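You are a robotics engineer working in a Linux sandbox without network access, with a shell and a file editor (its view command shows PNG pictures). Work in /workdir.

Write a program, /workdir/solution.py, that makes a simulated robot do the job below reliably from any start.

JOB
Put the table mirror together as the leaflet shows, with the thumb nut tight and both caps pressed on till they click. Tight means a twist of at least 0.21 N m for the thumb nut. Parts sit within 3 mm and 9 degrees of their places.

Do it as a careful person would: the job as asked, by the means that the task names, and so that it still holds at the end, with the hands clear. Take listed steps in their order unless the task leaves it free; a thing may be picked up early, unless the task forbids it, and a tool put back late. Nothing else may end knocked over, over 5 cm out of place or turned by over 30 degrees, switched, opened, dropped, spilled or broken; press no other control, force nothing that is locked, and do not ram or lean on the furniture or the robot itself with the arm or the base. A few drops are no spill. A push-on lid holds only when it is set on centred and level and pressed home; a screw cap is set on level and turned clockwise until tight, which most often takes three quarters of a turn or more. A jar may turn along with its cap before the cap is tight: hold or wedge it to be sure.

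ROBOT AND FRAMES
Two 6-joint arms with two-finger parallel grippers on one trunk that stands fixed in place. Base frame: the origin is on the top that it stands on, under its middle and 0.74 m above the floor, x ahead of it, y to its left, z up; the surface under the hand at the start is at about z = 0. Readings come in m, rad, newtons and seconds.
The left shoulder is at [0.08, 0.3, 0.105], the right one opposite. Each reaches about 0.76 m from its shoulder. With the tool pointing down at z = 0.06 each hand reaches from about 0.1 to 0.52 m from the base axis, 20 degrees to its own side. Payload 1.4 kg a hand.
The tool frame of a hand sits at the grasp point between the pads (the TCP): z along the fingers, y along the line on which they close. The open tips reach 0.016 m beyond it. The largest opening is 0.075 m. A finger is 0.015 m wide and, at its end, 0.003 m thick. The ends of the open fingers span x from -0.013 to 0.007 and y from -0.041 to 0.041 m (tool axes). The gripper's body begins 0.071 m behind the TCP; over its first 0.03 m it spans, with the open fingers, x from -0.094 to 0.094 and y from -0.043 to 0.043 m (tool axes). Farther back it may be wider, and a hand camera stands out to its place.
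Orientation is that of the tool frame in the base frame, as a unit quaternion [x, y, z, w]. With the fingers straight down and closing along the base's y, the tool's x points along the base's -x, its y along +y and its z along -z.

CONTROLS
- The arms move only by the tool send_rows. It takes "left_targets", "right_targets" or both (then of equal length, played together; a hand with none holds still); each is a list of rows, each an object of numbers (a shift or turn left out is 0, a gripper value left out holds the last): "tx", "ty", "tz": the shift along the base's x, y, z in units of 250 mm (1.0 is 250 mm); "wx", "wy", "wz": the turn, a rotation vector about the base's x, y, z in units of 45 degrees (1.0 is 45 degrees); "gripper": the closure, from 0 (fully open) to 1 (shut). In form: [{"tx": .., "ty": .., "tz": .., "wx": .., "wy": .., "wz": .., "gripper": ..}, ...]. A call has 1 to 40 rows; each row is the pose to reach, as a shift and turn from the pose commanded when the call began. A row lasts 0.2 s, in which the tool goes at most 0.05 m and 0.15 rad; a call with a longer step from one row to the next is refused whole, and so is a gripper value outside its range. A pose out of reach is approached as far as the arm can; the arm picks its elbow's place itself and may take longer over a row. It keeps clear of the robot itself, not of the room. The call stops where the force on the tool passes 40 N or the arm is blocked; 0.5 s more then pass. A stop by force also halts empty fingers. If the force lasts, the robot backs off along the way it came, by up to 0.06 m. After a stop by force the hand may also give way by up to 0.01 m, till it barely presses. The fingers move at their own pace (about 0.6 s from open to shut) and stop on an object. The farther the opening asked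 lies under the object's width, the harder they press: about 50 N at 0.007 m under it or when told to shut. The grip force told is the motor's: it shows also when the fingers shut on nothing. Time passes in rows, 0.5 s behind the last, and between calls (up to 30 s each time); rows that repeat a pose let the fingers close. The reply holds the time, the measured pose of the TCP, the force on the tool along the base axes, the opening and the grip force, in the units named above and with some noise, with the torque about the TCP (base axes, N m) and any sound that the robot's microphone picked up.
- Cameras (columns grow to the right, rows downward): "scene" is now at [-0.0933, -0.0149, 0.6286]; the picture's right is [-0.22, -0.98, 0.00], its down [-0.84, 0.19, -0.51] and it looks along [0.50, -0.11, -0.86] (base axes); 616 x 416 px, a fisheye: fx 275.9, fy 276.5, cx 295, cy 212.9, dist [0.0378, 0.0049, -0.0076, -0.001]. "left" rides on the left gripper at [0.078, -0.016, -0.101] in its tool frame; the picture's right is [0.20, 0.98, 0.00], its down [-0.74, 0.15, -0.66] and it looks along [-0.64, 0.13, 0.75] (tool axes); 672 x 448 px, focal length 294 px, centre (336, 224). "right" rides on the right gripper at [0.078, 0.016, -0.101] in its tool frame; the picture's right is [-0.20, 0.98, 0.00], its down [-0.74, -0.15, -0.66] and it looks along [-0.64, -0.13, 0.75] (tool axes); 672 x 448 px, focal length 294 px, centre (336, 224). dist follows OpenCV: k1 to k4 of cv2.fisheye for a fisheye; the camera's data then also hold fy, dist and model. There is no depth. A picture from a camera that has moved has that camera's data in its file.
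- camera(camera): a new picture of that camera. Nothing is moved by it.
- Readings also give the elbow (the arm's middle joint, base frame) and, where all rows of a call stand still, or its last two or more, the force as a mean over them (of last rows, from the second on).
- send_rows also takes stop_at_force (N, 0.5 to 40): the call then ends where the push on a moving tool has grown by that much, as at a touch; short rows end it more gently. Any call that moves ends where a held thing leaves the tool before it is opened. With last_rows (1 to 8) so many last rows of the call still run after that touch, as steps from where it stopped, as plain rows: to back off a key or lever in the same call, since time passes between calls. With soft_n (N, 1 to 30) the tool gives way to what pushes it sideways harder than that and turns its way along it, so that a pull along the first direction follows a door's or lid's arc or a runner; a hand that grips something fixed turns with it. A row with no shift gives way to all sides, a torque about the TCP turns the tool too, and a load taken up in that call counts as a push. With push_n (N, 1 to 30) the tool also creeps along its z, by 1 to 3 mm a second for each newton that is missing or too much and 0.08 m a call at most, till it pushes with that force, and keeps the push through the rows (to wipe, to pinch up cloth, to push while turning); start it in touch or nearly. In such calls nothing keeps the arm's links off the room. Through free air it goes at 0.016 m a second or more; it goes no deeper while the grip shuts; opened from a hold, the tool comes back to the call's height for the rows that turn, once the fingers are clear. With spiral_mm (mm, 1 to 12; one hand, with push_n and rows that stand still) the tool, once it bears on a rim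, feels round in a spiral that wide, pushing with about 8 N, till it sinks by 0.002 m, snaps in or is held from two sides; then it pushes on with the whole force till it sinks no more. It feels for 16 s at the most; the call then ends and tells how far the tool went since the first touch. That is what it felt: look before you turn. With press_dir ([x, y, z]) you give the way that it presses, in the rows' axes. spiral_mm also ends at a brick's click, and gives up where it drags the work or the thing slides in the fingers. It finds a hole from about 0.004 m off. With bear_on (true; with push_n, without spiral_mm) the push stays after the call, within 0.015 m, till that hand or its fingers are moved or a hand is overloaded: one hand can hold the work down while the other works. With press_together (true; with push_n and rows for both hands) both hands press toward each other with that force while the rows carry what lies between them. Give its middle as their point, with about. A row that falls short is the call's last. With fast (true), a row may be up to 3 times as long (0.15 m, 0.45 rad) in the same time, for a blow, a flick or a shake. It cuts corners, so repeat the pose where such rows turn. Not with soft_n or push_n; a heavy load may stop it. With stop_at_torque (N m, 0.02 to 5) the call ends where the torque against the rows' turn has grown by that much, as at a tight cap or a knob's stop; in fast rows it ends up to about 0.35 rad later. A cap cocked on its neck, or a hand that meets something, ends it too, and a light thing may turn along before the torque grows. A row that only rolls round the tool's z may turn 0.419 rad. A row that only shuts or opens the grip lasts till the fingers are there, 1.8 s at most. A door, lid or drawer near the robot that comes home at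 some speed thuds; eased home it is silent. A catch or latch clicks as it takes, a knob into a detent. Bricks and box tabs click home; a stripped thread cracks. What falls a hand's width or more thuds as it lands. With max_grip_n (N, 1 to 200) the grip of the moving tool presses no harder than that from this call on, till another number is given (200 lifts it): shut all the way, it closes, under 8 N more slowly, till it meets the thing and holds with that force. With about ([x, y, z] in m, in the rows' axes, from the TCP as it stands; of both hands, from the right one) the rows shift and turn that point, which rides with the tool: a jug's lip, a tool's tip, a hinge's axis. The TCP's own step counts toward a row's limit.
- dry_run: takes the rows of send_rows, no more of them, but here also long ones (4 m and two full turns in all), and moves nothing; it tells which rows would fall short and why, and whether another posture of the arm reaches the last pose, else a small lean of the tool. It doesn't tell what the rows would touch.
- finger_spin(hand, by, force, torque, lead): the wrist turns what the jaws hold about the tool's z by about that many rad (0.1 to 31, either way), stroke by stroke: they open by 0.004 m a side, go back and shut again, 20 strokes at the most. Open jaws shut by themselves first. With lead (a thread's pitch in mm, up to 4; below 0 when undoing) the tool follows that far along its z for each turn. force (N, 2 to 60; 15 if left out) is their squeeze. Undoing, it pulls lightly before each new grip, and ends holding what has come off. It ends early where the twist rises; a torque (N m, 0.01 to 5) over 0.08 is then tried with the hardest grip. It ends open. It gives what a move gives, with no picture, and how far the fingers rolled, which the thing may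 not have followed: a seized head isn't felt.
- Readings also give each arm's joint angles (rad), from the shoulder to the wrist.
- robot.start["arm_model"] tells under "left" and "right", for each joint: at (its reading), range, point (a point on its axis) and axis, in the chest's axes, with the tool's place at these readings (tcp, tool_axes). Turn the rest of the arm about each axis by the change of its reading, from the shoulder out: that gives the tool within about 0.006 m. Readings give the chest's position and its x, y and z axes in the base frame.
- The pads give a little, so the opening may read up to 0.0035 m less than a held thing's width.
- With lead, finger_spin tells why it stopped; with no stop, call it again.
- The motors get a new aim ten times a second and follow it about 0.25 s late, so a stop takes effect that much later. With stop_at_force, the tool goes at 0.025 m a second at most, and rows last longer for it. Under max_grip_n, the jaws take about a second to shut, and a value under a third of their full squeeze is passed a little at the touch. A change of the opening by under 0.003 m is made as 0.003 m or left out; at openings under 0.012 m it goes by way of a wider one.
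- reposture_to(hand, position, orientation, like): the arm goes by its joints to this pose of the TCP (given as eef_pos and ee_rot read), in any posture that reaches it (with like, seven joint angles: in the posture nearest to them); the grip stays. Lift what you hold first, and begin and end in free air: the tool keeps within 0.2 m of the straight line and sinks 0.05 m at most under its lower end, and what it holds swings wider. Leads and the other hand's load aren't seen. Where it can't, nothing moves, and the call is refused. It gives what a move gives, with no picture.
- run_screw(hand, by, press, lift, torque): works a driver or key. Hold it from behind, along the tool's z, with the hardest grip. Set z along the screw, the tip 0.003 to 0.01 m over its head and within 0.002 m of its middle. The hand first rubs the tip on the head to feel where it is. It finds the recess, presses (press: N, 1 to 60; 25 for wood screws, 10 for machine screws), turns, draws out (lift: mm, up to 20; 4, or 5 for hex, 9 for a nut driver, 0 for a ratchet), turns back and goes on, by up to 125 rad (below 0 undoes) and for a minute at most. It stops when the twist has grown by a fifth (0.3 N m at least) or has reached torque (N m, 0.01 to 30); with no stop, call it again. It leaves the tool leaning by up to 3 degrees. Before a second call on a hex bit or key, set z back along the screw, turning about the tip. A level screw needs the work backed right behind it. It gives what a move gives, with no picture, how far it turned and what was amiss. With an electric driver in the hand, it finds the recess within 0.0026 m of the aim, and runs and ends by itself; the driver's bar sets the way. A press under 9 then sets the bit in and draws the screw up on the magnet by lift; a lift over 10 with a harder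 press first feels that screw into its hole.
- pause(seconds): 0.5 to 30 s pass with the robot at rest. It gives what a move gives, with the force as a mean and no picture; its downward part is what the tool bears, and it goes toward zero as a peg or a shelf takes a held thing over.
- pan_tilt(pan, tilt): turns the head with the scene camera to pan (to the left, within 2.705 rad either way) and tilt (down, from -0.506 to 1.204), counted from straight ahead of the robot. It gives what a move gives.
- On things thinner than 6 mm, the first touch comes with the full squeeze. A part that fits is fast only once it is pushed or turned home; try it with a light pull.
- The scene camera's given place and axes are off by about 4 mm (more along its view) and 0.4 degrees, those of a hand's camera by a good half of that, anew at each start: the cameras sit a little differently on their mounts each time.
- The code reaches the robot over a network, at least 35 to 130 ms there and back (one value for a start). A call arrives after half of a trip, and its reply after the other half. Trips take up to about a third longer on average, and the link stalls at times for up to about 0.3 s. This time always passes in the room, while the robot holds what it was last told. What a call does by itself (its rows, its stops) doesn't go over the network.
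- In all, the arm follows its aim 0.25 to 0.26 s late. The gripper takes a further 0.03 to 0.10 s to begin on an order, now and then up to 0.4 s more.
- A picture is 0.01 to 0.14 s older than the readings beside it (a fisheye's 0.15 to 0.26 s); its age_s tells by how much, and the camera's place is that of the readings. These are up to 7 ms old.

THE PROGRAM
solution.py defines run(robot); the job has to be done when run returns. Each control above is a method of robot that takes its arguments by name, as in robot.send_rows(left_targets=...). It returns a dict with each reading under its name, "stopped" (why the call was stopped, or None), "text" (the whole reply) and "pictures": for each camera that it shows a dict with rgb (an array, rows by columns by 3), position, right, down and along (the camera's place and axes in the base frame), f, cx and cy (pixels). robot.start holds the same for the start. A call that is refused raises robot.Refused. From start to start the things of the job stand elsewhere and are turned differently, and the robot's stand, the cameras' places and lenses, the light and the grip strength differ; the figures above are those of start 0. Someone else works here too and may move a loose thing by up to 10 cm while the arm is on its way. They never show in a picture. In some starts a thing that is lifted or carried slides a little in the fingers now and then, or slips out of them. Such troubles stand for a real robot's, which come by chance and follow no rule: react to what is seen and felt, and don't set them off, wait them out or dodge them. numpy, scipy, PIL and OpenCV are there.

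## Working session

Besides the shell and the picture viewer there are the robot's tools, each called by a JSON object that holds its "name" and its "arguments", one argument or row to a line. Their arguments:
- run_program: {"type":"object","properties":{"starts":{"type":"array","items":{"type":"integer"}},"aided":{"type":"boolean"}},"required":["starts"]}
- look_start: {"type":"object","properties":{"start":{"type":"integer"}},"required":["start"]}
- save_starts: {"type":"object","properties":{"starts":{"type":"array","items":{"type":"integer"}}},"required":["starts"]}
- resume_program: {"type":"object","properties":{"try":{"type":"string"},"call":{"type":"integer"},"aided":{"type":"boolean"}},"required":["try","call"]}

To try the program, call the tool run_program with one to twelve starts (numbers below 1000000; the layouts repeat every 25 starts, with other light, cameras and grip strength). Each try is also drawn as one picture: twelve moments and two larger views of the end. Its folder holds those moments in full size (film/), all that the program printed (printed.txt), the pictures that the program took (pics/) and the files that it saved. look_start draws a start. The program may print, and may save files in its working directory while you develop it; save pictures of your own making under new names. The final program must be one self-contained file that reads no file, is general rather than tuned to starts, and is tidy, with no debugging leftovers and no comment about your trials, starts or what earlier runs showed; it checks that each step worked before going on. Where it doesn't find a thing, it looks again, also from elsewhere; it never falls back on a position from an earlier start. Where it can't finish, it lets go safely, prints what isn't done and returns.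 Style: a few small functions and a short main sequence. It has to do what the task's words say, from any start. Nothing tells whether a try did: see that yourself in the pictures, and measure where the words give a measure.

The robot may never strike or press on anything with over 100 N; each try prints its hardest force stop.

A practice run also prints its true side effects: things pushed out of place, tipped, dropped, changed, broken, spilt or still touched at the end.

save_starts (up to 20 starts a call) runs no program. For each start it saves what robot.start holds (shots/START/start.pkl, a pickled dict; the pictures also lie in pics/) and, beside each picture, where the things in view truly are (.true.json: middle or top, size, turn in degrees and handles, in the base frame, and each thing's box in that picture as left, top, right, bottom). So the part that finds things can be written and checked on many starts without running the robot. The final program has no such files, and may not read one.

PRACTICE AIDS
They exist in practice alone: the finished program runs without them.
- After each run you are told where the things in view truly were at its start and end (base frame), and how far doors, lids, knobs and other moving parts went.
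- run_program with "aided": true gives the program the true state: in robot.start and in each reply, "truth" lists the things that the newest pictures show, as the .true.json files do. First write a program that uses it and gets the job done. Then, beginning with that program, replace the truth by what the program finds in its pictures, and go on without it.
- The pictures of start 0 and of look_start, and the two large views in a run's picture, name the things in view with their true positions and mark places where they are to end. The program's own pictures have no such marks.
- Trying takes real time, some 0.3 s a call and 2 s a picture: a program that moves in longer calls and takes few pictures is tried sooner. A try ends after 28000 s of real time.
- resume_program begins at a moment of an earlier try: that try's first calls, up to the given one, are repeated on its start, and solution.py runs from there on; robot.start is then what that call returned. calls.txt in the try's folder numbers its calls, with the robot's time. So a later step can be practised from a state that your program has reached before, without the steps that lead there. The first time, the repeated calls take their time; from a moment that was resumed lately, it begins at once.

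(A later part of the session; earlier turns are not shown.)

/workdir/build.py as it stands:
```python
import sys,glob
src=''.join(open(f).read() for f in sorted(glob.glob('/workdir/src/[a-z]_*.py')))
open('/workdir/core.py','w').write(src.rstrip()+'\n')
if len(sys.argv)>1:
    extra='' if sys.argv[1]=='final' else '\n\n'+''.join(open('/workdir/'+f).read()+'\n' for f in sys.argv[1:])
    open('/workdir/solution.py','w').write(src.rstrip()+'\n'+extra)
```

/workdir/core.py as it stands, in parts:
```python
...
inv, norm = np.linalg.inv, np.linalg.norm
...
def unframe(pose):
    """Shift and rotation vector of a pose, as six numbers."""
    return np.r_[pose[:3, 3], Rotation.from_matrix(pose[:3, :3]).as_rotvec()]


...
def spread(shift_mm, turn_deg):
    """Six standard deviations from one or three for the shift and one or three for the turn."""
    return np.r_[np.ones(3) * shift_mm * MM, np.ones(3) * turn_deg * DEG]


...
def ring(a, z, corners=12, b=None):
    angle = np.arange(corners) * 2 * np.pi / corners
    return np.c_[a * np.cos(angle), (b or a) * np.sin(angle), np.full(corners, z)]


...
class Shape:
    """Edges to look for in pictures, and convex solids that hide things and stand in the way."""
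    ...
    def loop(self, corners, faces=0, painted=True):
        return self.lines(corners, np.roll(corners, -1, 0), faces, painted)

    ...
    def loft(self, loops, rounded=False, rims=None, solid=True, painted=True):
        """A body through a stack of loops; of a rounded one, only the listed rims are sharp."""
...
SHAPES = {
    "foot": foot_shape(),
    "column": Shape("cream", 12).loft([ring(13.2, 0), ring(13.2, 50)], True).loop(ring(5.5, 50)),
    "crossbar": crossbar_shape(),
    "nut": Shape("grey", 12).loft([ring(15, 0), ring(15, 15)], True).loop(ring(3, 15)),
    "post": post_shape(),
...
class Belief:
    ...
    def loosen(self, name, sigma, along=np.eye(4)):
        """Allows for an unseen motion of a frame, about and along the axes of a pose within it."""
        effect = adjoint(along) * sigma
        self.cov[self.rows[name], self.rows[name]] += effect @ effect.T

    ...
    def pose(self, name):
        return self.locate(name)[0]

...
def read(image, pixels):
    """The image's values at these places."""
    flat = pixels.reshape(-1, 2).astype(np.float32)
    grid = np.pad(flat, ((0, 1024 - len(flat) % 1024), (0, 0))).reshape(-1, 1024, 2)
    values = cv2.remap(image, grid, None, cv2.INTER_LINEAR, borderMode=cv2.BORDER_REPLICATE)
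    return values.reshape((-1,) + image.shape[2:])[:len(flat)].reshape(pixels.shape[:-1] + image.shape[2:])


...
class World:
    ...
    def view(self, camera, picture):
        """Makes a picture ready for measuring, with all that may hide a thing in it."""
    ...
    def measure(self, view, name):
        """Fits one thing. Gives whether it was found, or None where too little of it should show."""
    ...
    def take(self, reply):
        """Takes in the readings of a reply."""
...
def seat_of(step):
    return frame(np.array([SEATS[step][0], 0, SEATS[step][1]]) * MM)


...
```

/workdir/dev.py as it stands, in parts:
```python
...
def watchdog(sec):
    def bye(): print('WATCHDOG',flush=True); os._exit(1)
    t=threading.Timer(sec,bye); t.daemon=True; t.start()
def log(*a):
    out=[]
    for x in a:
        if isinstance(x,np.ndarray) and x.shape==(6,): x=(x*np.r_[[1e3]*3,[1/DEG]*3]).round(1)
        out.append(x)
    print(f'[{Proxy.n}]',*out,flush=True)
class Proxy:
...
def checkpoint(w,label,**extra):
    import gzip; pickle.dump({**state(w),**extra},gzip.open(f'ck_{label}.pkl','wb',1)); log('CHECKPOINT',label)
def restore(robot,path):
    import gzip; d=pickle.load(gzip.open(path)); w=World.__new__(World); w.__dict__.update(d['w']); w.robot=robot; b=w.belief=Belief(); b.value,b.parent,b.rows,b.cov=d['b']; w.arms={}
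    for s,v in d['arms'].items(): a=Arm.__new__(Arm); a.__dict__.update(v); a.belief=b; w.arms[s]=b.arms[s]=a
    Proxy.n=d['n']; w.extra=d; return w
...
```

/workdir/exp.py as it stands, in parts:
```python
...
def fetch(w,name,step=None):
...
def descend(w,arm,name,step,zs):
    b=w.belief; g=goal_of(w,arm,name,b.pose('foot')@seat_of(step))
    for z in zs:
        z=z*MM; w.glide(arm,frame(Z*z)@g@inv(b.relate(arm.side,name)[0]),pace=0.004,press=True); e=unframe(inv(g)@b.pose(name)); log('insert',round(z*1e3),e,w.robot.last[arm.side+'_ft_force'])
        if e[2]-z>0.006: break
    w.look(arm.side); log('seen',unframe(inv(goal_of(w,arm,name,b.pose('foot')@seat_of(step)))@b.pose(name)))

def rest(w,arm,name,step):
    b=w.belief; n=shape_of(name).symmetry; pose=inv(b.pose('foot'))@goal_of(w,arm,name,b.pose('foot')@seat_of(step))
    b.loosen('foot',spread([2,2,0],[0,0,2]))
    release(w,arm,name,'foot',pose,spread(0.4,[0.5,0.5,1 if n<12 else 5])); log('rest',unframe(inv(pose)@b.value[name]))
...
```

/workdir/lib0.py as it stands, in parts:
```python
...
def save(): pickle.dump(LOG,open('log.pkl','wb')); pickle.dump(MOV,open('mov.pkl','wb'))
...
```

```bash
cd /workdir; ls runs; ls runs/013_start0 | head -80; tail -60 runs/013_start0/printed.txt; cat exp3.py; cat ovs.py; cat start0/pics/../*.txt 2>/dev/null | head; cat dump.py
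```

```text
002_start1
004_start5
005_start5
006_start30
006_start5
007_start5
008_start30
008_start55
009_start30
009_start55
009_start80
010_start0
011_start0
012_start0
013_start0
calls.txt
ck_column_above.pkl
ck_column_in.pkl
ck_crossbar_above.pkl
ck_crossbar_in.pkl
ck_foot.pkl
film
film.png
mov.txt
ov_015.jpg
ov_017.jpg
ov_019.jpg
ov_022.jpg
ov_024.jpg
ov_026.jpg
ov_028.jpg
ov_030.jpg
ov_032.jpg
ov_036.jpg
ov_038.jpg
ov_041.jpg
ov_043.jpg
ov_045.jpg
ov_047.jpg
ov_050.jpg
ov_052.jpg
ov_054.jpg
ov_056.jpg
ov_058.jpg
ov_060.jpg
ov_062.jpg
ov_064.jpg
ov_069.jpg
ov_072.jpg
ov_074.jpg
ov_077.jpg
ov_079.jpg
ov_081.jpg
ov_083.jpg
ov_085.jpg
ov_087.jpg
ov_089.jpg
ov_091.jpg
ov_093.jpg
ov_095.jpg
ov_097.jpg
ov_099.jpg
ov_105.jpg
pics
printed.txt
solution.py
[52] look r hol 0.82/21 rac 0.89/159 col 0.98/147 mir 0.84/14 cap2 0.97/68 nut 0.87/66
[52] in hand [ 2.4  0.  -0.1  0.6  0.6  1.9]
[54] look r foo 1.00/108 col 0.92/147 cro 0.85/129 hol 0.92/122 !pos2 0.62/151 pos1 0.81/31
[54] steer [ 1.2 -1.6  8.4 -0.6  0.2 -0. ] sd [0.3 0.6 0.5 0.3 0.2 1.4]
[56] look r foo 1.00/109 col 0.95/146 cro 0.82/127 hol 0.89/124 pos2 0.70/146 pos1 0.76/27
[56] steer [-0.6 -1.2 -0.3 -0.1 -0.  -0. ] sd [0.2 0.4 0.4 0.3 0.2 1.2]
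[58] look r foo 0.99/110 col 0.96/146 cro 0.81/128 hol 0.86/124 pos2 0.70/147 pos1 0.78/28
[58] steer [-0.4 -0.9 -1.  -0.2  0.  -0. ] sd [0.2 0.4 0.4 0.2 0.2 1.1]
[60] look r foo 0.99/108 col 0.93/146 cro 0.81/128 hol 0.87/125 pos2 0.71/146 pos1 0.76/31
[60] steer [-0.6  0.1 -0.2 -0.1  0.1 -0. ] sd [0.2 0.3 0.3 0.2 0.2 1. ]
[62] look r foo 1.00/107 col 0.90/147 cro 0.82/131 hol 0.87/126 pos2 0.71/147 pos1 0.82/34
[62] steer [ 0.7  1.1  0.2  0.4 -0.3 -0. ] sd [0.2 0.3 0.3 0.2 0.2 1. ]
[64] look r foo 1.00/108 col 0.93/147 cro 0.81/129 hol 0.85/123 pos2 0.71/146 pos1 0.81/30
[64] steer [ 0.3 -0.8  0.3 -0.  -0.2 -0. ] sd [0.2 0.3 0.3 0.2 0.2 0.9]
[64] CHECKPOINT column_above
[65] insert 64 [ 0.4  0.6 66.1 -0.1 -0.1  0. ] [-0.2, 0.3, 0.8]
[66] insert 40 [-0.1  0.1 40.9 -0.  -0.   0.1] [0.0, 0.0, 1.0]
[67] insert 2 [-0.4  0.1  3.6 -0.  -0.   0.1] [1.1, -0.1, 1.0]
[68] insert -3 [-0.4 -0.1  1.  -0.1 -0.   0.1] [1.2, -0.6, 7.5]
[69] look r foo 0.95/140 cro 0.90/63 hol 0.92/97 pos2 0.65/130 col 0.83/127
[69] seen [-0.2  0.3  1.2 -0.1  0.  -0. ]
[72] look r foo 0.99/148 cro 0.89/116 hol 0.94/105 !pos2 0.65/104 col 0.88/148
[72] rest [-0.   0.7  0.5 -0.3  0.1 -2.3]
[72] CHECKPOINT column_in
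[72] crossbar right style 1 1.2022425475674403
[74] look r foo 1.00/25 hol 0.90/28 pos1 0.98/62 cro 0.95/189
[77] look r hol 0.83/18 cro 0.85/172
[77] pick err [-1.7 -0.6  1.5  0.2  0.2 -0.1]
[79] look r hol 0.83/18 cro 0.92/157
[79] pick err [-1.3 -1.   0.2 -0.1 -0.5 -0.2]
[81] look r hol 0.83/18 cro 0.92/167
[81] pick err [-0.8 -0.7 -0.  -0.  -0.3  0.3]
[83] look r hol 0.89/18 cro 0.90/164
[83] pick err [-0.1 -0.7 -0.2 -0.  -0.1 -0. ]
[84] width 0.0223
[85] look r hol 0.89/17 cro 0.91/99
[85] in hand [ 1.8 -0.1 -0.5  0.   0.3 -0.1]
[87] look r hol 0.86/18 cro 0.84/100
[87] in hand [ 1.4 -0.1 -0.5 -0.1  0.4 -0.1]
[89] look r cro 0.76/102 foo 1.00/86 hol 0.92/147 pos2 0.76/242 pos1 0.87/132 col 0.97/58
[89] steer [-0.9  1.2  7.   0.3  0.8 -0.2] sd [0.4 0.2 0.4 0.3 0.2 0.5]
[91] look r cro 0.80/102 foo 1.00/91 hol 0.91/147 pos2 0.74/241 pos1 0.87/136 col 0.85/51
[91] steer [-0.6 -0.8  0.9  0.1  0.3  0.1] sd [0.3 0.2 0.3 0.2 0.2 0.3]
[93] look r cro 0.78/103 foo 1.00/95 hol 0.91/148 pos2 0.78/240 pos1 0.86/130 col 0.93/52
[93] steer [ 1.  -0.  -0.5 -0.1 -0.4  0.2] sd [0.3 0.2 0.3 0.2 0.2 0.3]
[95] look r cro 0.77/102 foo 1.00/94 hol 0.91/147 pos2 0.78/242 pos1 0.86/129 col 0.93/56
[95] steer [ 0.6  0.7 -0.6  0.2 -0.3  0.1] sd [0.3 0.2 0.3 0.2 0.2 0.2]
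[97] look r cro 0.80/102 foo 1.00/92 hol 0.93/146 pos2 0.77/239 pos1 0.88/133 col 0.92/50
[97] steer [-0.7 -0.5 -0.4 -0.1  0.1 -0.1] sd [0.3 0.2 0.3 0.2 0.1 0.2]
[99] look r cro 0.83/102 foo 1.00/94 hol 0.91/146 pos2 0.78/239 pos1 0.90/130 col 0.92/53
[99] steer [ 0.1 -0.2 -0.2 -0.2 -0.  -0.2] sd [0.3 0.2 0.3 0.2 0.1 0.2]
[99] CHECKPOINT crossbar_above
[100] insert 17 [ 0.7  0.2 17.8  0.1 -0.   0.1] [0.0, -0.5, 0.5]
[101] insert 11 [ 0.4  0.4 12.1  0.2  0.1  0.2] [0.2, -0.3, 1.2]
[102] insert 6 [0.3 0.4 8.4 0.2 0.1 0.2] [-1.6, -0.4, 3.2]
[103] insert 2 [-0.3  0.7  2.9  0.2  0.2  0.2] [0.6, -0.6, 1.2]
[104] insert -3 [-0.2  0.2  1.1  0.2  0.2  0.2] [0.1, 0.2, 6.8]
[105] look r cro 0.79/102 foo 0.98/109 hol 0.93/148 pos2 0.78/242 pos1 0.89/117 col 0.87/54
[105] seen [-0.5  0.5  1.5  0.2  0.2  0.2]
[105] CHECKPOINT crossbar_in
def run(robot):
    watchdog(900); robot=Proxy(robot); w=restore(robot,'/workdir/runs/010_start0/ck_foot.pkl'); b=w.belief; arm=w.arms['right']
    w.glide(arm,frame([0.03,0.02,0.02])@b.pose('right')); aim=arm.q+arm.friction(arm.q)*arm.heading; q0=arm.q.copy(); a0=aim.copy(); print(arm.heading,q0)
    def rd(tag,o):
        w.take(o); print(tag,f"{o['t']:.1f}",((aim-a0)*1e3).round().astype(int),((arm.q-q0)*1e3).round(1),(np.array(o['right_joint angles'])[arm.used]*1e3-q0*1e3).round().astype(int))
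    def send(new,n=3):
        nonlocal aim
        A,B=arm.forward(aim),arm.forward(new); r=np.r_[(B-A)[:3,3]/0.25,unframe(B@inv(A))[3:]/(45*DEG)]; aim=new
        rd('move',robot.send_rows(right_targets=[dict(zip(("tx","ty","tz","wx","wy","wz"),r.tolist()))]*n))
    for i in range(3): rd('paus',robot.pause(seconds=1))
    T=camera_pose(robot.camera(camera='right')['pictures']['right']); print('cam',((arm.inverse(T@inv(arm.mount))-q0)*1e3).round(1))
    for i in range(3): send(aim)
    h=arm.heading.copy()
    for s in [1]*3+[-1]*12+[1]*12: send(aim+h*s*0.005)
    for i in range(3): rd('paus',robot.pause(seconds=2))
    for s in [-1,1,-1,1]:
        send(aim+h*s*0.04); rd('paus',robot.pause(seconds=1))
    T=camera_pose(robot.camera(camera='right')['pictures']['right']); print('cam',((arm.inverse(T@inv(arm.mount))-q0)*1e3).round(1))
    o=robot.last
    rd('repo',robot.reposture_to(hand='right',position=o['right_eef_pos'],orientation=o['right_ee_rot'])); print(robot.last['text'])
import sys,glob
from PIL import Image,ImageDraw
run=glob.glob(f'/workdir/runs/{sys.argv[1]}*')[0]; ns=sys.argv[2].split(','); crop=eval(sys.argv[3]) if len(sys.argv)>3 else (300,150,1044,850); sc=float(sys.argv[4]) if len(sys.argv)>4 else 1
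w,h=int((crop[2]-crop[0])*sc),int((crop[3]-crop[1])*sc); nc=max(1,min(len(ns),1600//w))
im=Image.new('RGB',(w*nc,h*((len(ns)-1)//nc+1)))
for k,n in enumerate(ns):
    a=Image.open(f'{run}/ov_{int(n):03d}.jpg').crop(crop).resize((w,h),Image.BICUBIC); ImageDraw.Draw(a).text((3,3),n,fill='yellow'); im.paste(a,(w*(k%nc),h*(k//nc)))
im.save('/tmp/a.png')
import json,sys,pickle
for s in range(25):
    try: d=json.load(open(f'shots/{s}/pics/000_scene.true.json'))
    except: continue
    p=pickle.load(open(f'shots/{s}/start.pkl','rb'))
    print(s,'L',p['left_eef_pos'],'R',p['right_eef_pos'],p['head pan, tilt'],p['pictures']['scene']['position'],p['pictures']['scene']['f'],p['pictures']['left']['f'],p['pictures']['right']['f'])
    print('   '+' | '.join(f"{t['name'].split()[-1]} {t['centre'][0]:.2f},{t['centre'][1]:.2f} {t['yaw']:.0f}" for t in d['things']))
```

View /workdir/start0/pics/000_scene.png

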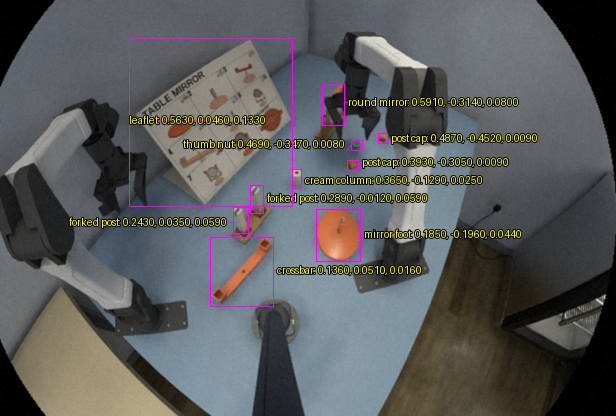

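```bash
cd /workdir; cat > exp4.py <<'EOF'
def run(robot):
    watchdog(1500); robot=Proxy(robot); w=restore(robot,'/workdir/runs/013_start0/ck_crossbar_in.pkl'); b=w.belief; arm=w.arms['right']
    rest(w,arm,'crossbar','crossbar')
    arm=fetch(w,'nut')
    descend(w,arm,'nut','nut',(11,7))
    checkpoint(w,'nut_on')
    for k in range(4):
        o=w.take(robot.finger_spin(hand=arm.side,by=6.3,lead=1.0,torque=0.3)); print(o['text']); log('tool',unframe(inv(b.pose('foot')@seat_of('nut'))@b.pose(arm.side)))
        robot.camera(camera=arm.side); robot.camera(camera='scene')
EOF
python build.py dev.py exp.py exp4.py
```

```text
(no output)
```

{"name": "resume_program", "arguments": {
  "try": "013_start0",
  "call": 105,
  "aided": true
}}

```text
start 0: the program ran to its end; ended at 301 s after 44 calls; force stops 0; side effects: none; picture: runs/014_start0/film.png
truly, at the start (base frame, m): mirror foot middle [0.185, -0.196, 0.044], turned -16.0 degrees; cream column middle [0.365, -0.129, 0.025], turned -31.0 degrees; crossbar middle [0.136, 0.051, 0.016], turned -50.0 degrees; forked post middle [0.243, 0.035, 0.059], turned -45.0 degrees; forked post middle [0.289, -0.012, 0.059], turned -45.0 degrees; round mirror middle [0.591, -0.314, 0.08], turned -45.0 degrees; thumb nut middle [0.469, -0.347, 0.008], turned -103.0 degrees; post cap middle [0.487, -0.452, 0.009], turned -33.0 degrees; post cap middle [0.393, -0.305, 0.009], turned -77.0 degrees; leaflet middle [0.563, 0.046, 0.133], turned -47.0 degrees
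truly, at the end (base frame, m): mirror foot middle [0.119, -0.071, 0.044], turned 69.0 degrees; cream column middle [0.119, -0.07, 0.041], turned 4.0 degrees; crossbar middle [0.119, -0.071, 0.082], turned -113.0 degrees; forked post middle [0.243, 0.035, 0.059], turned -45.0 degrees; forked post middle [0.289, -0.012, 0.059], turned -45.0 degrees; round mirror middle [0.591, -0.314, 0.08], turned -45.0 degrees; thumb nut middle [0.119, -0.071, 0.086], turned 116.0 degrees; post cap middle [0.487, -0.452, 0.009], turned -33.0 degrees; leaflet middle [0.563, 0.046, 0.133], turned -47.0 degrees
 [0.1107, -0.067, 0.102]
right_ee_rot: [0.862, -0.507, -0.009, -0.011]
right_ft_force: [-0.3, -2.2, -2.6]
right_mean force: [-0.34, -2.04, -1.4]
right_moment: [-0.03, -0.04, 0.04]
right_grip_width: 0.045
right_finger_force: 0.0
right_joint angles: [1.459, -0.017, 0.0, 1.93, 1.201, 1.564, -0.62]
right_elbow: [0.062, -0.2849, 0.369]
chest position: [-0.0, -0.0001, 0.1049]
chest axes: [[1.0, 0.0, 0.0], [0.0, 1.0, 0.0], [0.0, 0.0, 1.0]]
head pan, tilt: [-0.222, 1.03]
fingers rolled: 6.301
strokes: 4
[141] tool [  -3.6    4.6   25.1   43.4 -172.8   -0.6]
[144] finger_spin   fingers rolled: 6.301 | strokes: 4
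t: 270.0
left_eef_pos: [0.2296, 0.3009, 0.1998]
left_ee_rot: [-0.001, 0.977, -0.001, 0.213]
left_ft_force: [0.2, -1.1, -0.8]
left_mean force: [-0.26, -0.24, -0.03]
left_moment: [-0.01, 0.0, 0.05]
left_grip_width: 0.0749
left_finger_force: 0.1
left_joint angles: [-0.01, -0.555, 0.0, 1.927, 1.339, 1.564, -0.005]
left_elbow: [-0.0588, 0.2989, 0.329]
right_eef_pos: [0.1085, -0.067, 0.1024]
right_ee_rot: [0.887, -0.461, -0.01, -0.026]
right_ft_force: [-0.7, -3.1, -1.6]
right_mean force: [0.15, -2.72, -1.56]
right_moment: [0.03, -0.03, 0.03]
right_grip_width: 0.0446
right_finger_force: 0.1
right_joint angles: [1.485, -0.054, 0.0, 1.963, 1.178, 1.571, -0.696]
right_elbow: [0.0601, -0.2942, 0.3689]
chest position: [-0.0, -0.0001, 0.1049]
chest axes: [[1.0, 0.0, 0.0], [0.0, 1.0, 0.0], [0.0, 0.0, 1.0]]
head pan, tilt: [-0.222, 1.03]
fingers rolled: 6.301
strokes: 4
[144] tool [  -3.8    7.1   25.1   52.5 -171.7    0.5]
[147] finger_spin   fingers rolled: 6.301 | strokes: 4
t: 300.8
left_eef_pos: [0.2298, 0.3009, 0.1999]
left_ee_rot: [-0.001, 0.977, -0.001, 0.214]
left_ft_force: [0.8, -0.1, 0.4]
left_mean force: [-0.2, -0.5, -0.27]
left_moment: [0.0, 0.02, 0.03]
left_grip_width: 0.0749
left_finger_force: 0.1
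left_joint angles: [-0.01, -0.555, 0.0, 1.927, 1.339, 1.564, -0.007]
left_elbow: [-0.0588, 0.2989, 0.329]
right_eef_pos: [0.1101, -0.0615, 0.1021]
right_ee_rot: [0.908, -0.417, -0.017, -0.034]
right_ft_force: [0.6, -2.0, -2.2]
right_mean force: [-0.1, -2.02, -1.31]
right_moment: [0.03, -0.07, 0.06]
right_grip_width: 0.0446
right_finger_force: 0.0
right_joint angles: [1.485, -0.063, 0.0, 1.97, 1.159, 1.56, -0.796]
right_elbow: [0.0599, -0.2969, 0.369]
chest position: [-0.0, -0.0001, 0.1049]
chest axes: [[1.0, 0.0, 0.0], [0.0, 1.0, 0.0], [0.0, 0.0, 1.0]]
head pan, tilt: [-0.222, 1.03]
fingers rolled: 6.301
strokes: 4
[147] tool [  1.5   4.9  24.4 -61.  168.5  -0.6]
```

```bash
cd /workdir; grep '^\[' runs/014_start0/printed.txt; ls runs/014_start0/pics | tail
```

```text
[108] look r foo 0.98/130 cro 0.89/174 hol 0.92/137 pos2 0.72/190 pos1 0.81/62 col 0.85/48
[108] rest [-0.3  0.5  0.4  0.2 -0.1  0.3]
[108] nut right style 0 1.3522799066941782
[110] look r rac 1.00/30 nut 0.65/135 cap2 0.87/220 cap1 0.90/91
[112] look r !rac 0.65/40 !nut 0.55/131 cap2 0.77/189 cap1 0.89/89
[115] look r rac 1.00/20 nut 0.75/156 cap2 0.84/202 cap1 0.97/80
[115] pick err [-2.1 -0.1 -1.1  0.   0.1  0.3]
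[117] look r rac 1.00/19 nut 0.86/158 cap2 0.88/213 cap1 0.89/84
[117] pick err [ 0.8  0.   0.2 -0.1 -0.  -0.2]
[118] width 0.0281
[119] look r rac 1.00/19 nut 0.78/100 cap2 0.90/213 cap1 0.86/43
[119] in hand [ 0.8  0.   0.1 -0.1 -0.2 -0.4]
[121] look r rac 0.96/24 !nut 0.59/102 cap2 0.88/201 cap1 0.95/39
[121] in hand [ 0.8  0.   0.1 -0.1 -0.2 -0.4]
[124] look r cro 0.84/116 foo 0.99/138 hol 0.93/141 pos2 0.81/238 pos1 0.84/143 !nut 0.52/100
[124] steer [ 1.6 -2.3 10.9  0.6 -0.3  0. ] sd [1.9 0.6 4.3 1.3 3.3 1.7]
[126] look r cro 0.79/78 foo 1.00/137 hol 0.92/141 pos2 0.78/240 pos1 0.87/143 !nut 0.63/99
[126] steer [-1.8  0.1 -0.2  0.3  0.5  0. ] sd [1.9 0.6 4.3 1.3 3.3 1.7]
[128] look r cro 0.87/78 foo 0.99/139 hol 0.91/142 pos2 0.79/238 pos1 0.87/143 !nut 0.60/99
[128] steer [-0.5 -0.5  0.1 -0.1  0.1 -0. ] sd [1.9 0.6 4.3 1.3 3.3 1.7]
[130] look r cro 0.88/75 foo 0.99/138 hol 0.91/143 pos2 0.81/239 pos1 0.89/145 nut 0.66/100
[130] steer [ 1.6  1.  -1.2  0.2 -1.3  0. ] sd [0.7 0.2 0.9 0.7 0.8 1.3]
[132] look r cro 0.85/83 foo 0.89/137 hol 0.90/142 pos2 0.74/241 pos1 0.91/143 !nut 0.61/101
[132] steer [-2.   0.1 -2.1 -0.1  0.2  0. ] sd [0.7 0.2 0.9 0.7 0.8 1.3]
[134] look r cro 0.83/78 foo 1.00/140 hol 0.93/139 pos2 0.76/240 pos1 0.85/145 nut 0.66/101
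[134] steer [ 1.1 -0.5  0.1 -0.   0.2  0. ] sd [0.5 0.2 0.7 0.5 0.6 1.1]
[134] CHECKPOINT nut_above
[135] insert 11 [ 1.1  0.7 13.1 -0.1 -0.4  0.1] [1.4, 3.3, 0.6]
[136] insert 7 [ 1.1  0.8  8.8 -0.1 -0.3  0. ] [0.2, -0.3, 2.0]
[137] look r cro 0.86/77 foo 0.99/138 hol 0.94/141 pos2 0.76/241 pos1 0.88/141 !nut 0.58/100
[137] seen [ 0.9  0.6  8.6 -0.1 -0.2  0. ]
[137] CHECKPOINT nut_on
[138] finger_spin   fingers rolled: 6.301 | strokes: 4
[138] tool [  -5.1    1.4   25.8   33.8 -175.    -0.3]
[141] finger_spin   fingers rolled: 6.301 | strokes: 4
[141] tool [  -3.6    4.6   25.1   43.4 -172.8   -0.6]
[144] finger_spin   fingers rolled: 6.301 | strokes: 4
[144] tool [  -3.8    7.1   25.1   52.5 -171.7    0.5]
[147] finger_spin   fingers rolled: 6.301 | strokes: 4
[147] tool [  1.5   4.9  24.4 -61.  168.5  -0.6]
171_scene.json
171_scene.png
174_right.json
174_right.png
175_scene.json
175_scene.png
178_right.json
178_right.png
179_scene.json
179_scene.png
```

View /workdir/runs/014_start0/film.png

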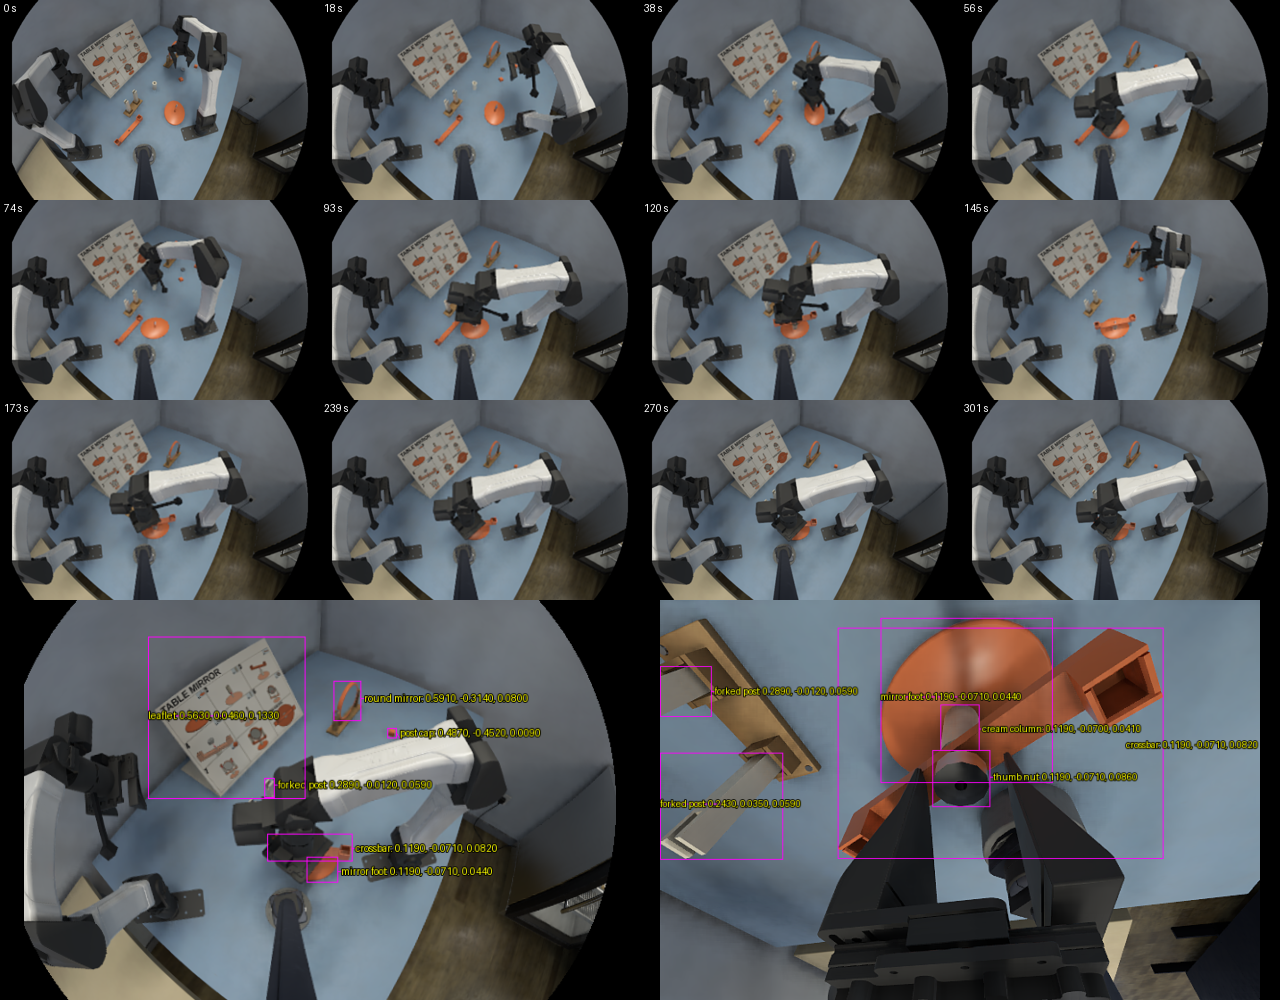

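```bash
cd /workdir; python ovs.py 014 112,117,121,128,134,137 "(450,280,900,620)" 1.15; sed -n 100,150p runs/014_start0/calls.txt | cut -c1-150 | tail -15; grep -v '^left\|^chest\|^head' runs/014_start0/printed.txt | sed -n 30,48p
```

```text
135 175.2 s send_rows
136 176.7 s send_rows
137 176.7 s camera
138 206.6 s finger_spin
139 206.7 s camera
140 206.8 s camera
141 239.0 s finger_spin
142 239.1 s camera
143 239.2 s camera
144 270.0 s finger_spin
145 270.1 s camera
146 270.2 s camera
147 300.8 s finger_spin
148 300.9 s camera
149 301.0 s camera
[137] look r cro 0.86/77 foo 0.99/138 hol 0.94/141 pos2 0.76/241 pos1 0.88/141 !nut 0.58/100
[137] seen [ 0.9  0.6  8.6 -0.1 -0.2  0. ]
[137] CHECKPOINT nut_on
[138] finger_spin   fingers rolled: 6.301 | strokes: 4
t: 206.6
right_eef_pos: [0.1142, -0.0689, 0.1027]
right_ee_rot: [0.833, -0.553, -0.009, -0.011]
right_ft_force: [-0.1, -2.5, -1.0]
right_mean force: [0.09, -2.8, -1.66]
right_moment: [-0.05, -0.02, 0.06]
right_grip_width: 0.0446
right_finger_force: 0.0
right_joint angles: [1.431, -0.014, 0.0, 1.923, 1.204, 1.566, -0.538]
right_elbow: [0.0619, -0.284, 0.3692]
fingers rolled: 6.301
strokes: 4
[138] tool [  -5.1    1.4   25.8   33.8 -175.    -0.3]
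[141] finger_spin   fingers rolled: 6.301 | strokes: 4
t: 239.0
```

View /tmp/a.png

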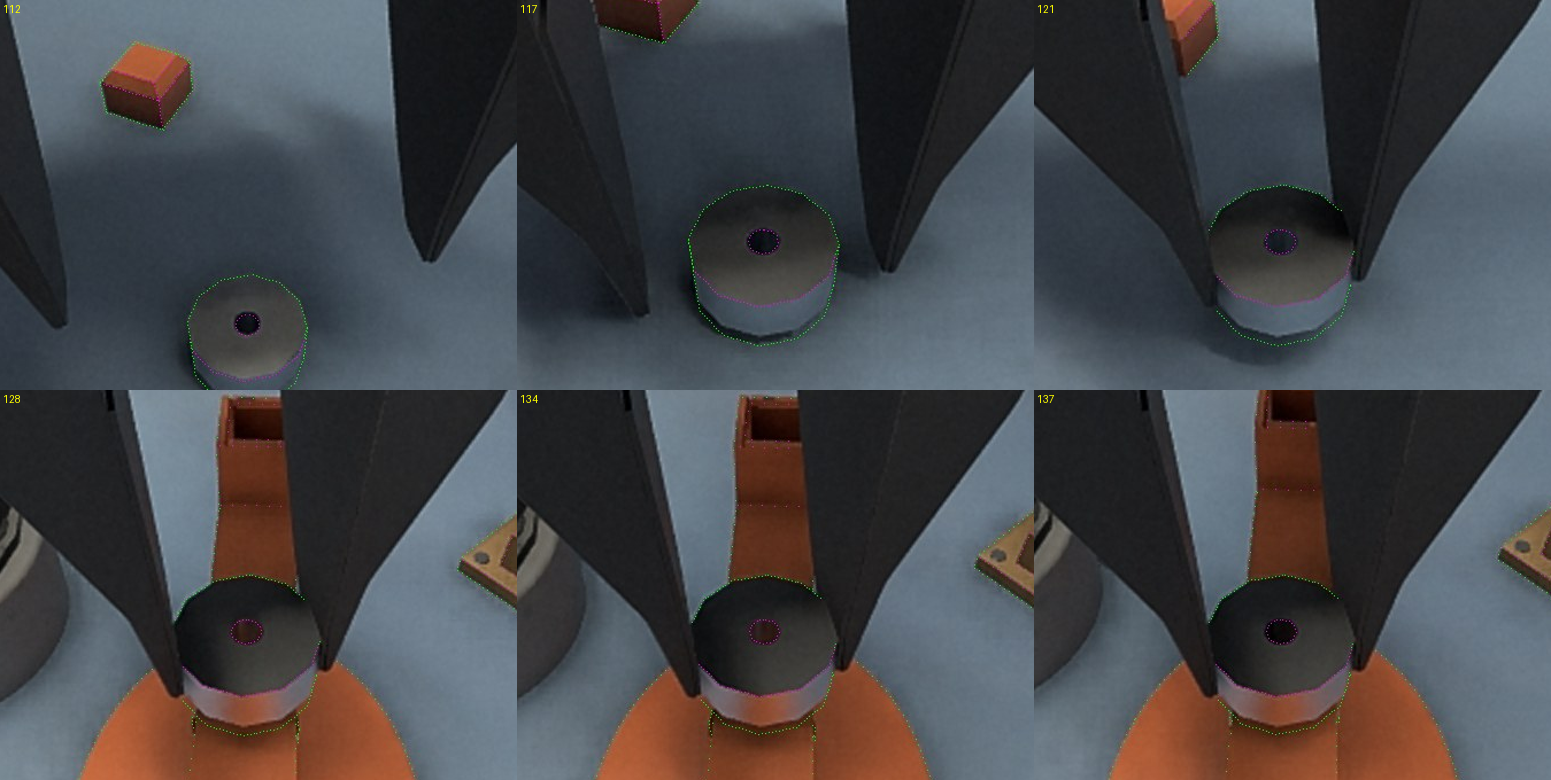

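```bash
cd /workdir; ls runs/014_start0/pics | grep png | head -60 | tr '\n' ' '; python - <<'EOF'
import json,glob
d=json.load(open('shots/0/pics/000_scene.true.json'))
for t in d['things']: print({k:v for k,v in t.items() if k!='box'})
from PIL import Image
fs=sorted(glob.glob('runs/014_start0/pics/*_right.png'))
print(fs)
ims=[Image.open(f).rotate(180) for f in fs[-4:]]
o=Image.new('RGB',(1600,800))
for k,im in enumerate(ims): o.paste(im.crop((236,170,436,270+100)).resize((400*2,400*2),Image.BICUBIC).crop((0,100,800,500)),(800*(k%2),400*(k//2)))
o.save('/tmp/a.png')
EOF
```

```text
127_right.png 130_right.png 133_right.png 135_right.png 138_right.png 140_right.png 143_right.png 145_right.png 149_right.png 151_right.png 153_right.png 155_right.png 157_right.png 160_right.png 163_right.png 166_right.png 167_scene.png 170_right.png 171_scene.png 174_right.png 175_scene.png 178_right.png 179_scene.png {'name': 'mirror foot', 'centre': [0.185, -0.196, 0.044], 'size': [0.143, 0.11, 0.087], 'yaw': -16.0, 'tilt': 0, 'foot_top_z': [0.0, 0.087]}
{'name': 'cream column', 'centre': [0.365, -0.129, 0.025], 'size': [0.026, 0.026, 0.05], 'yaw': -31.0, 'tilt': 0, 'foot_top_z': [0.0, 0.05]}
{'name': 'crossbar', 'centre': [0.136, 0.051, 0.016], 'size': [0.183, 0.023, 0.032], 'yaw': -50.0, 'tilt': 0, 'foot_top_z': [0.0, 0.032]}
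{'name': 'forked post', 'centre': [0.243, 0.035, 0.059], 'size': [0.016, 0.016, 0.102], 'yaw': -45.0, 'tilt': 0, 'foot_top_z': [0.008, 0.11]}
{'name': 'forked post', 'centre': [0.289, -0.012, 0.059], 'size': [0.016, 0.016, 0.102], 'yaw': -45.0, 'tilt': 0, 'foot_top_z': [0.008, 0.11]}
{'name': 'round mirror', 'centre': [0.591, -0.314, 0.08], 'size': [0.174, 0.012, 0.135], 'yaw': -45.0, 'tilt': 0, 'foot_top_z': [0.013, 0.148]}
{'name': 'thumb nut', 'centre': [0.469, -0.347, 0.008], 'size': [0.03, 0.03, 0.015], 'yaw': -103.0, 'tilt': 0, 'foot_top_z': [0.0, 0.015]}
{'name': 'post cap', 'centre': [0.487, -0.452, 0.009], 'size': [0.023, 0.023, 0.018], 'yaw': -33.0, 'tilt': 0, 'foot_top_z': [0.0, 0.018]}
{'name': 'post cap', 'centre': [0.393, -0.305, 0.009], 'size': [0.023, 0.023, 0.018], 'yaw': -77.0, 'tilt': 0, 'foot_top_z': [0.0, 0.018]}
{'name': 'leaflet', 'centre': [0.563, 0.046, 0.133], 'size': [0.42, 0.193, 0.265], 'yaw': -47.0, 'tilt': 0, 'foot_top_z': [0.0, 0.265]}
['runs/014_start0/pics/127_right.png', 'runs/014_start0/pics/130_right.png', 'runs/014_start0/pics/133_right.png', 'runs/014_start0/pics/135_right.png', 'runs/014_start0/pics/138_right.png', 'runs/014_start0/pics/140_right.png', 'runs/014_start0/pics/143_right.png', 'runs/014_start0/pics/145_right.png', 'runs/014_start0/pics/149_right.png', 'runs/014_start0/pics/151_right.png', 'runs/014_start0/pics/153_right.png', 'runs/014_start0/pics/155_right.png', 'runs/014_start0/pics/157_right.png', 'runs/014_start0/pics/160_right.png', 'runs/014_start0/pics/163_right.png', 'runs/014_start0/pics/166_right.png', 'runs/014_start0/pics/170_right.png', 'runs/014_start0/pics/174_right.png', 'runs/014_start0/pics/178_right.png']
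```

View /tmp/a.png

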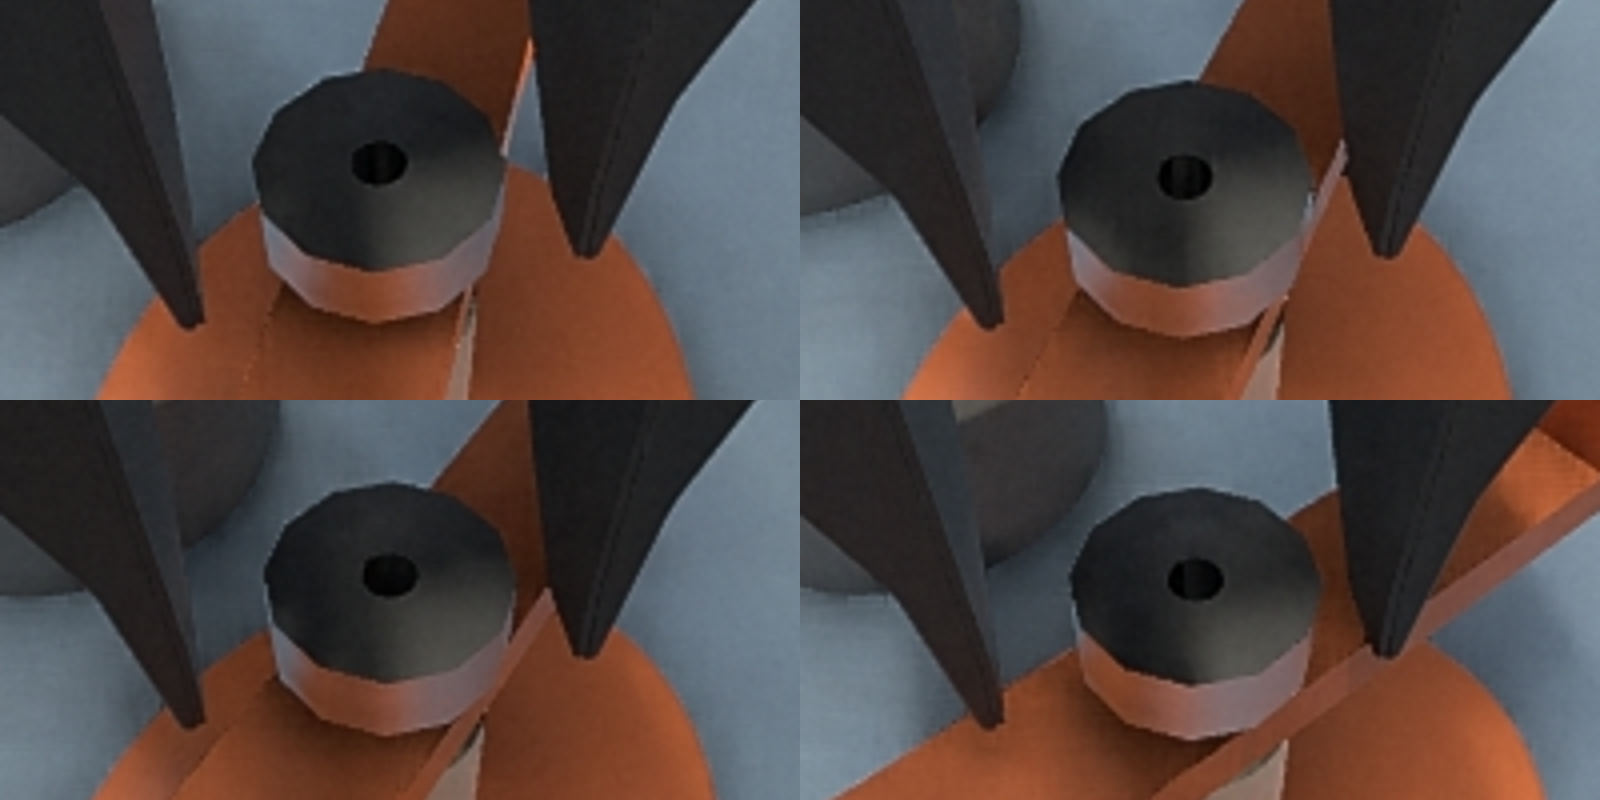

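```bash
cd /workdir; cat > t_nut.py <<'EOF'
exec(open('core.py').read()); exec(open('dev.py').read())
import json
def loadpic(f):
    d=json.load(open(f[:-4]+'.json')); d['rgb']=np.array(Image.open(f).convert('RGB')); return d
if __name__=='__main__':
    p=loadpic('runs/014_start0/pics/157_right.png'); print({k:v for k,v in p.items() if k!='rgb'})
    for lo in (0,2,2.5,3,3.5,4,5):
        SHAPES['nut']=Shape("grey", 12).loft([ring(15, lo), ring(15, 15)], True).loop(ring(3, 15))
        w=restore(None,'runs/014_start0/ck_nut_above.pkl'); b=w.belief; b.loosen('nut',spread(1,1))
        v=w.view('right',p); r=w.measure(v,'nut'); print(lo,r,w.last[:2],unframe(inv(w.last[3])@w.last[2])*1e3)
EOF
python t_nut.py; python - <<'EOF'
import pickle,glob,json
import numpy as np
from PIL import Image
out=[]
for f in sorted(glob.glob('/workdir/shots/*/pics/000_*t.true.json')):
    d=json.load(open(f))
    for t in d['things']:
        if 'nut' in t['name']:
            k=[k for k in t if 'box' in k][0]; bx=t[k]; out.append((bx[2]-bx[0],f,bx))
out.sort(reverse=True); o=Image.new('RGB',(1500,600))
for i,(s,f,bx) in enumerate(out[:10]):
    cx,cy=(bx[0]+bx[2])/2,(bx[1]+bx[3])/2; r=s*0.8
    o.paste(Image.open(f.replace('.true.json','.png')).crop((cx-r,cy-r,cx+r,cy+r)).resize((300,300),Image.BICUBIC).rotate(180),(300*(i%5),300*(i//5)))
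o.save('/tmp/a.png')
EOF
```

```text
{'position': [0.1216, -0.1495, 0.209], 'right': [-0.9979, -0.0655, -0.0076], 'down': [-0.0533, 0.7334, 0.6777], 'along': [-0.0388, 0.6767, -0.7353], 'f': 293.7, 'cx': 336.0, 'cy': 224.0, 'age_s': 0.018}
0 False (np.float64(0.6057621591544626), np.int64(99)) [ 0.1   0.   -0.12  0.31 -0.16  1.04]
2 True (np.float64(0.8451754360193752), np.int64(97)) [ 0.44 -0.07 -0.31 -3.52 -8.96 -1.12]
2.5 True (np.float64(0.9453243001851153), np.int64(96)) [ 0.32 -0.06 -0.25 -3.38 -5.41 -1.55]
3 True (np.float64(0.9587628865979382), np.int64(97)) [ 0.04 -0.06 -0.06 -2.09  1.41 -0.93]
3.5 True (np.float64(0.9479166666666666), np.int64(96)) [-0.3  -0.07  0.21 -2.6   8.65  1.55]
4 True (np.float64(0.9690721649484536), np.int64(97)) [-0.58 -0.07  0.38 -1.9  14.87  0.55]
5 False (np.float64(0.6508139578055624), np.int64(96)) [-0.79 -0.11  0.54 -2.3  19.52  2.49]Traceback (most recent call last):
  File "<stdin>", line 9, in <module>
IndexError: list index out of range
```

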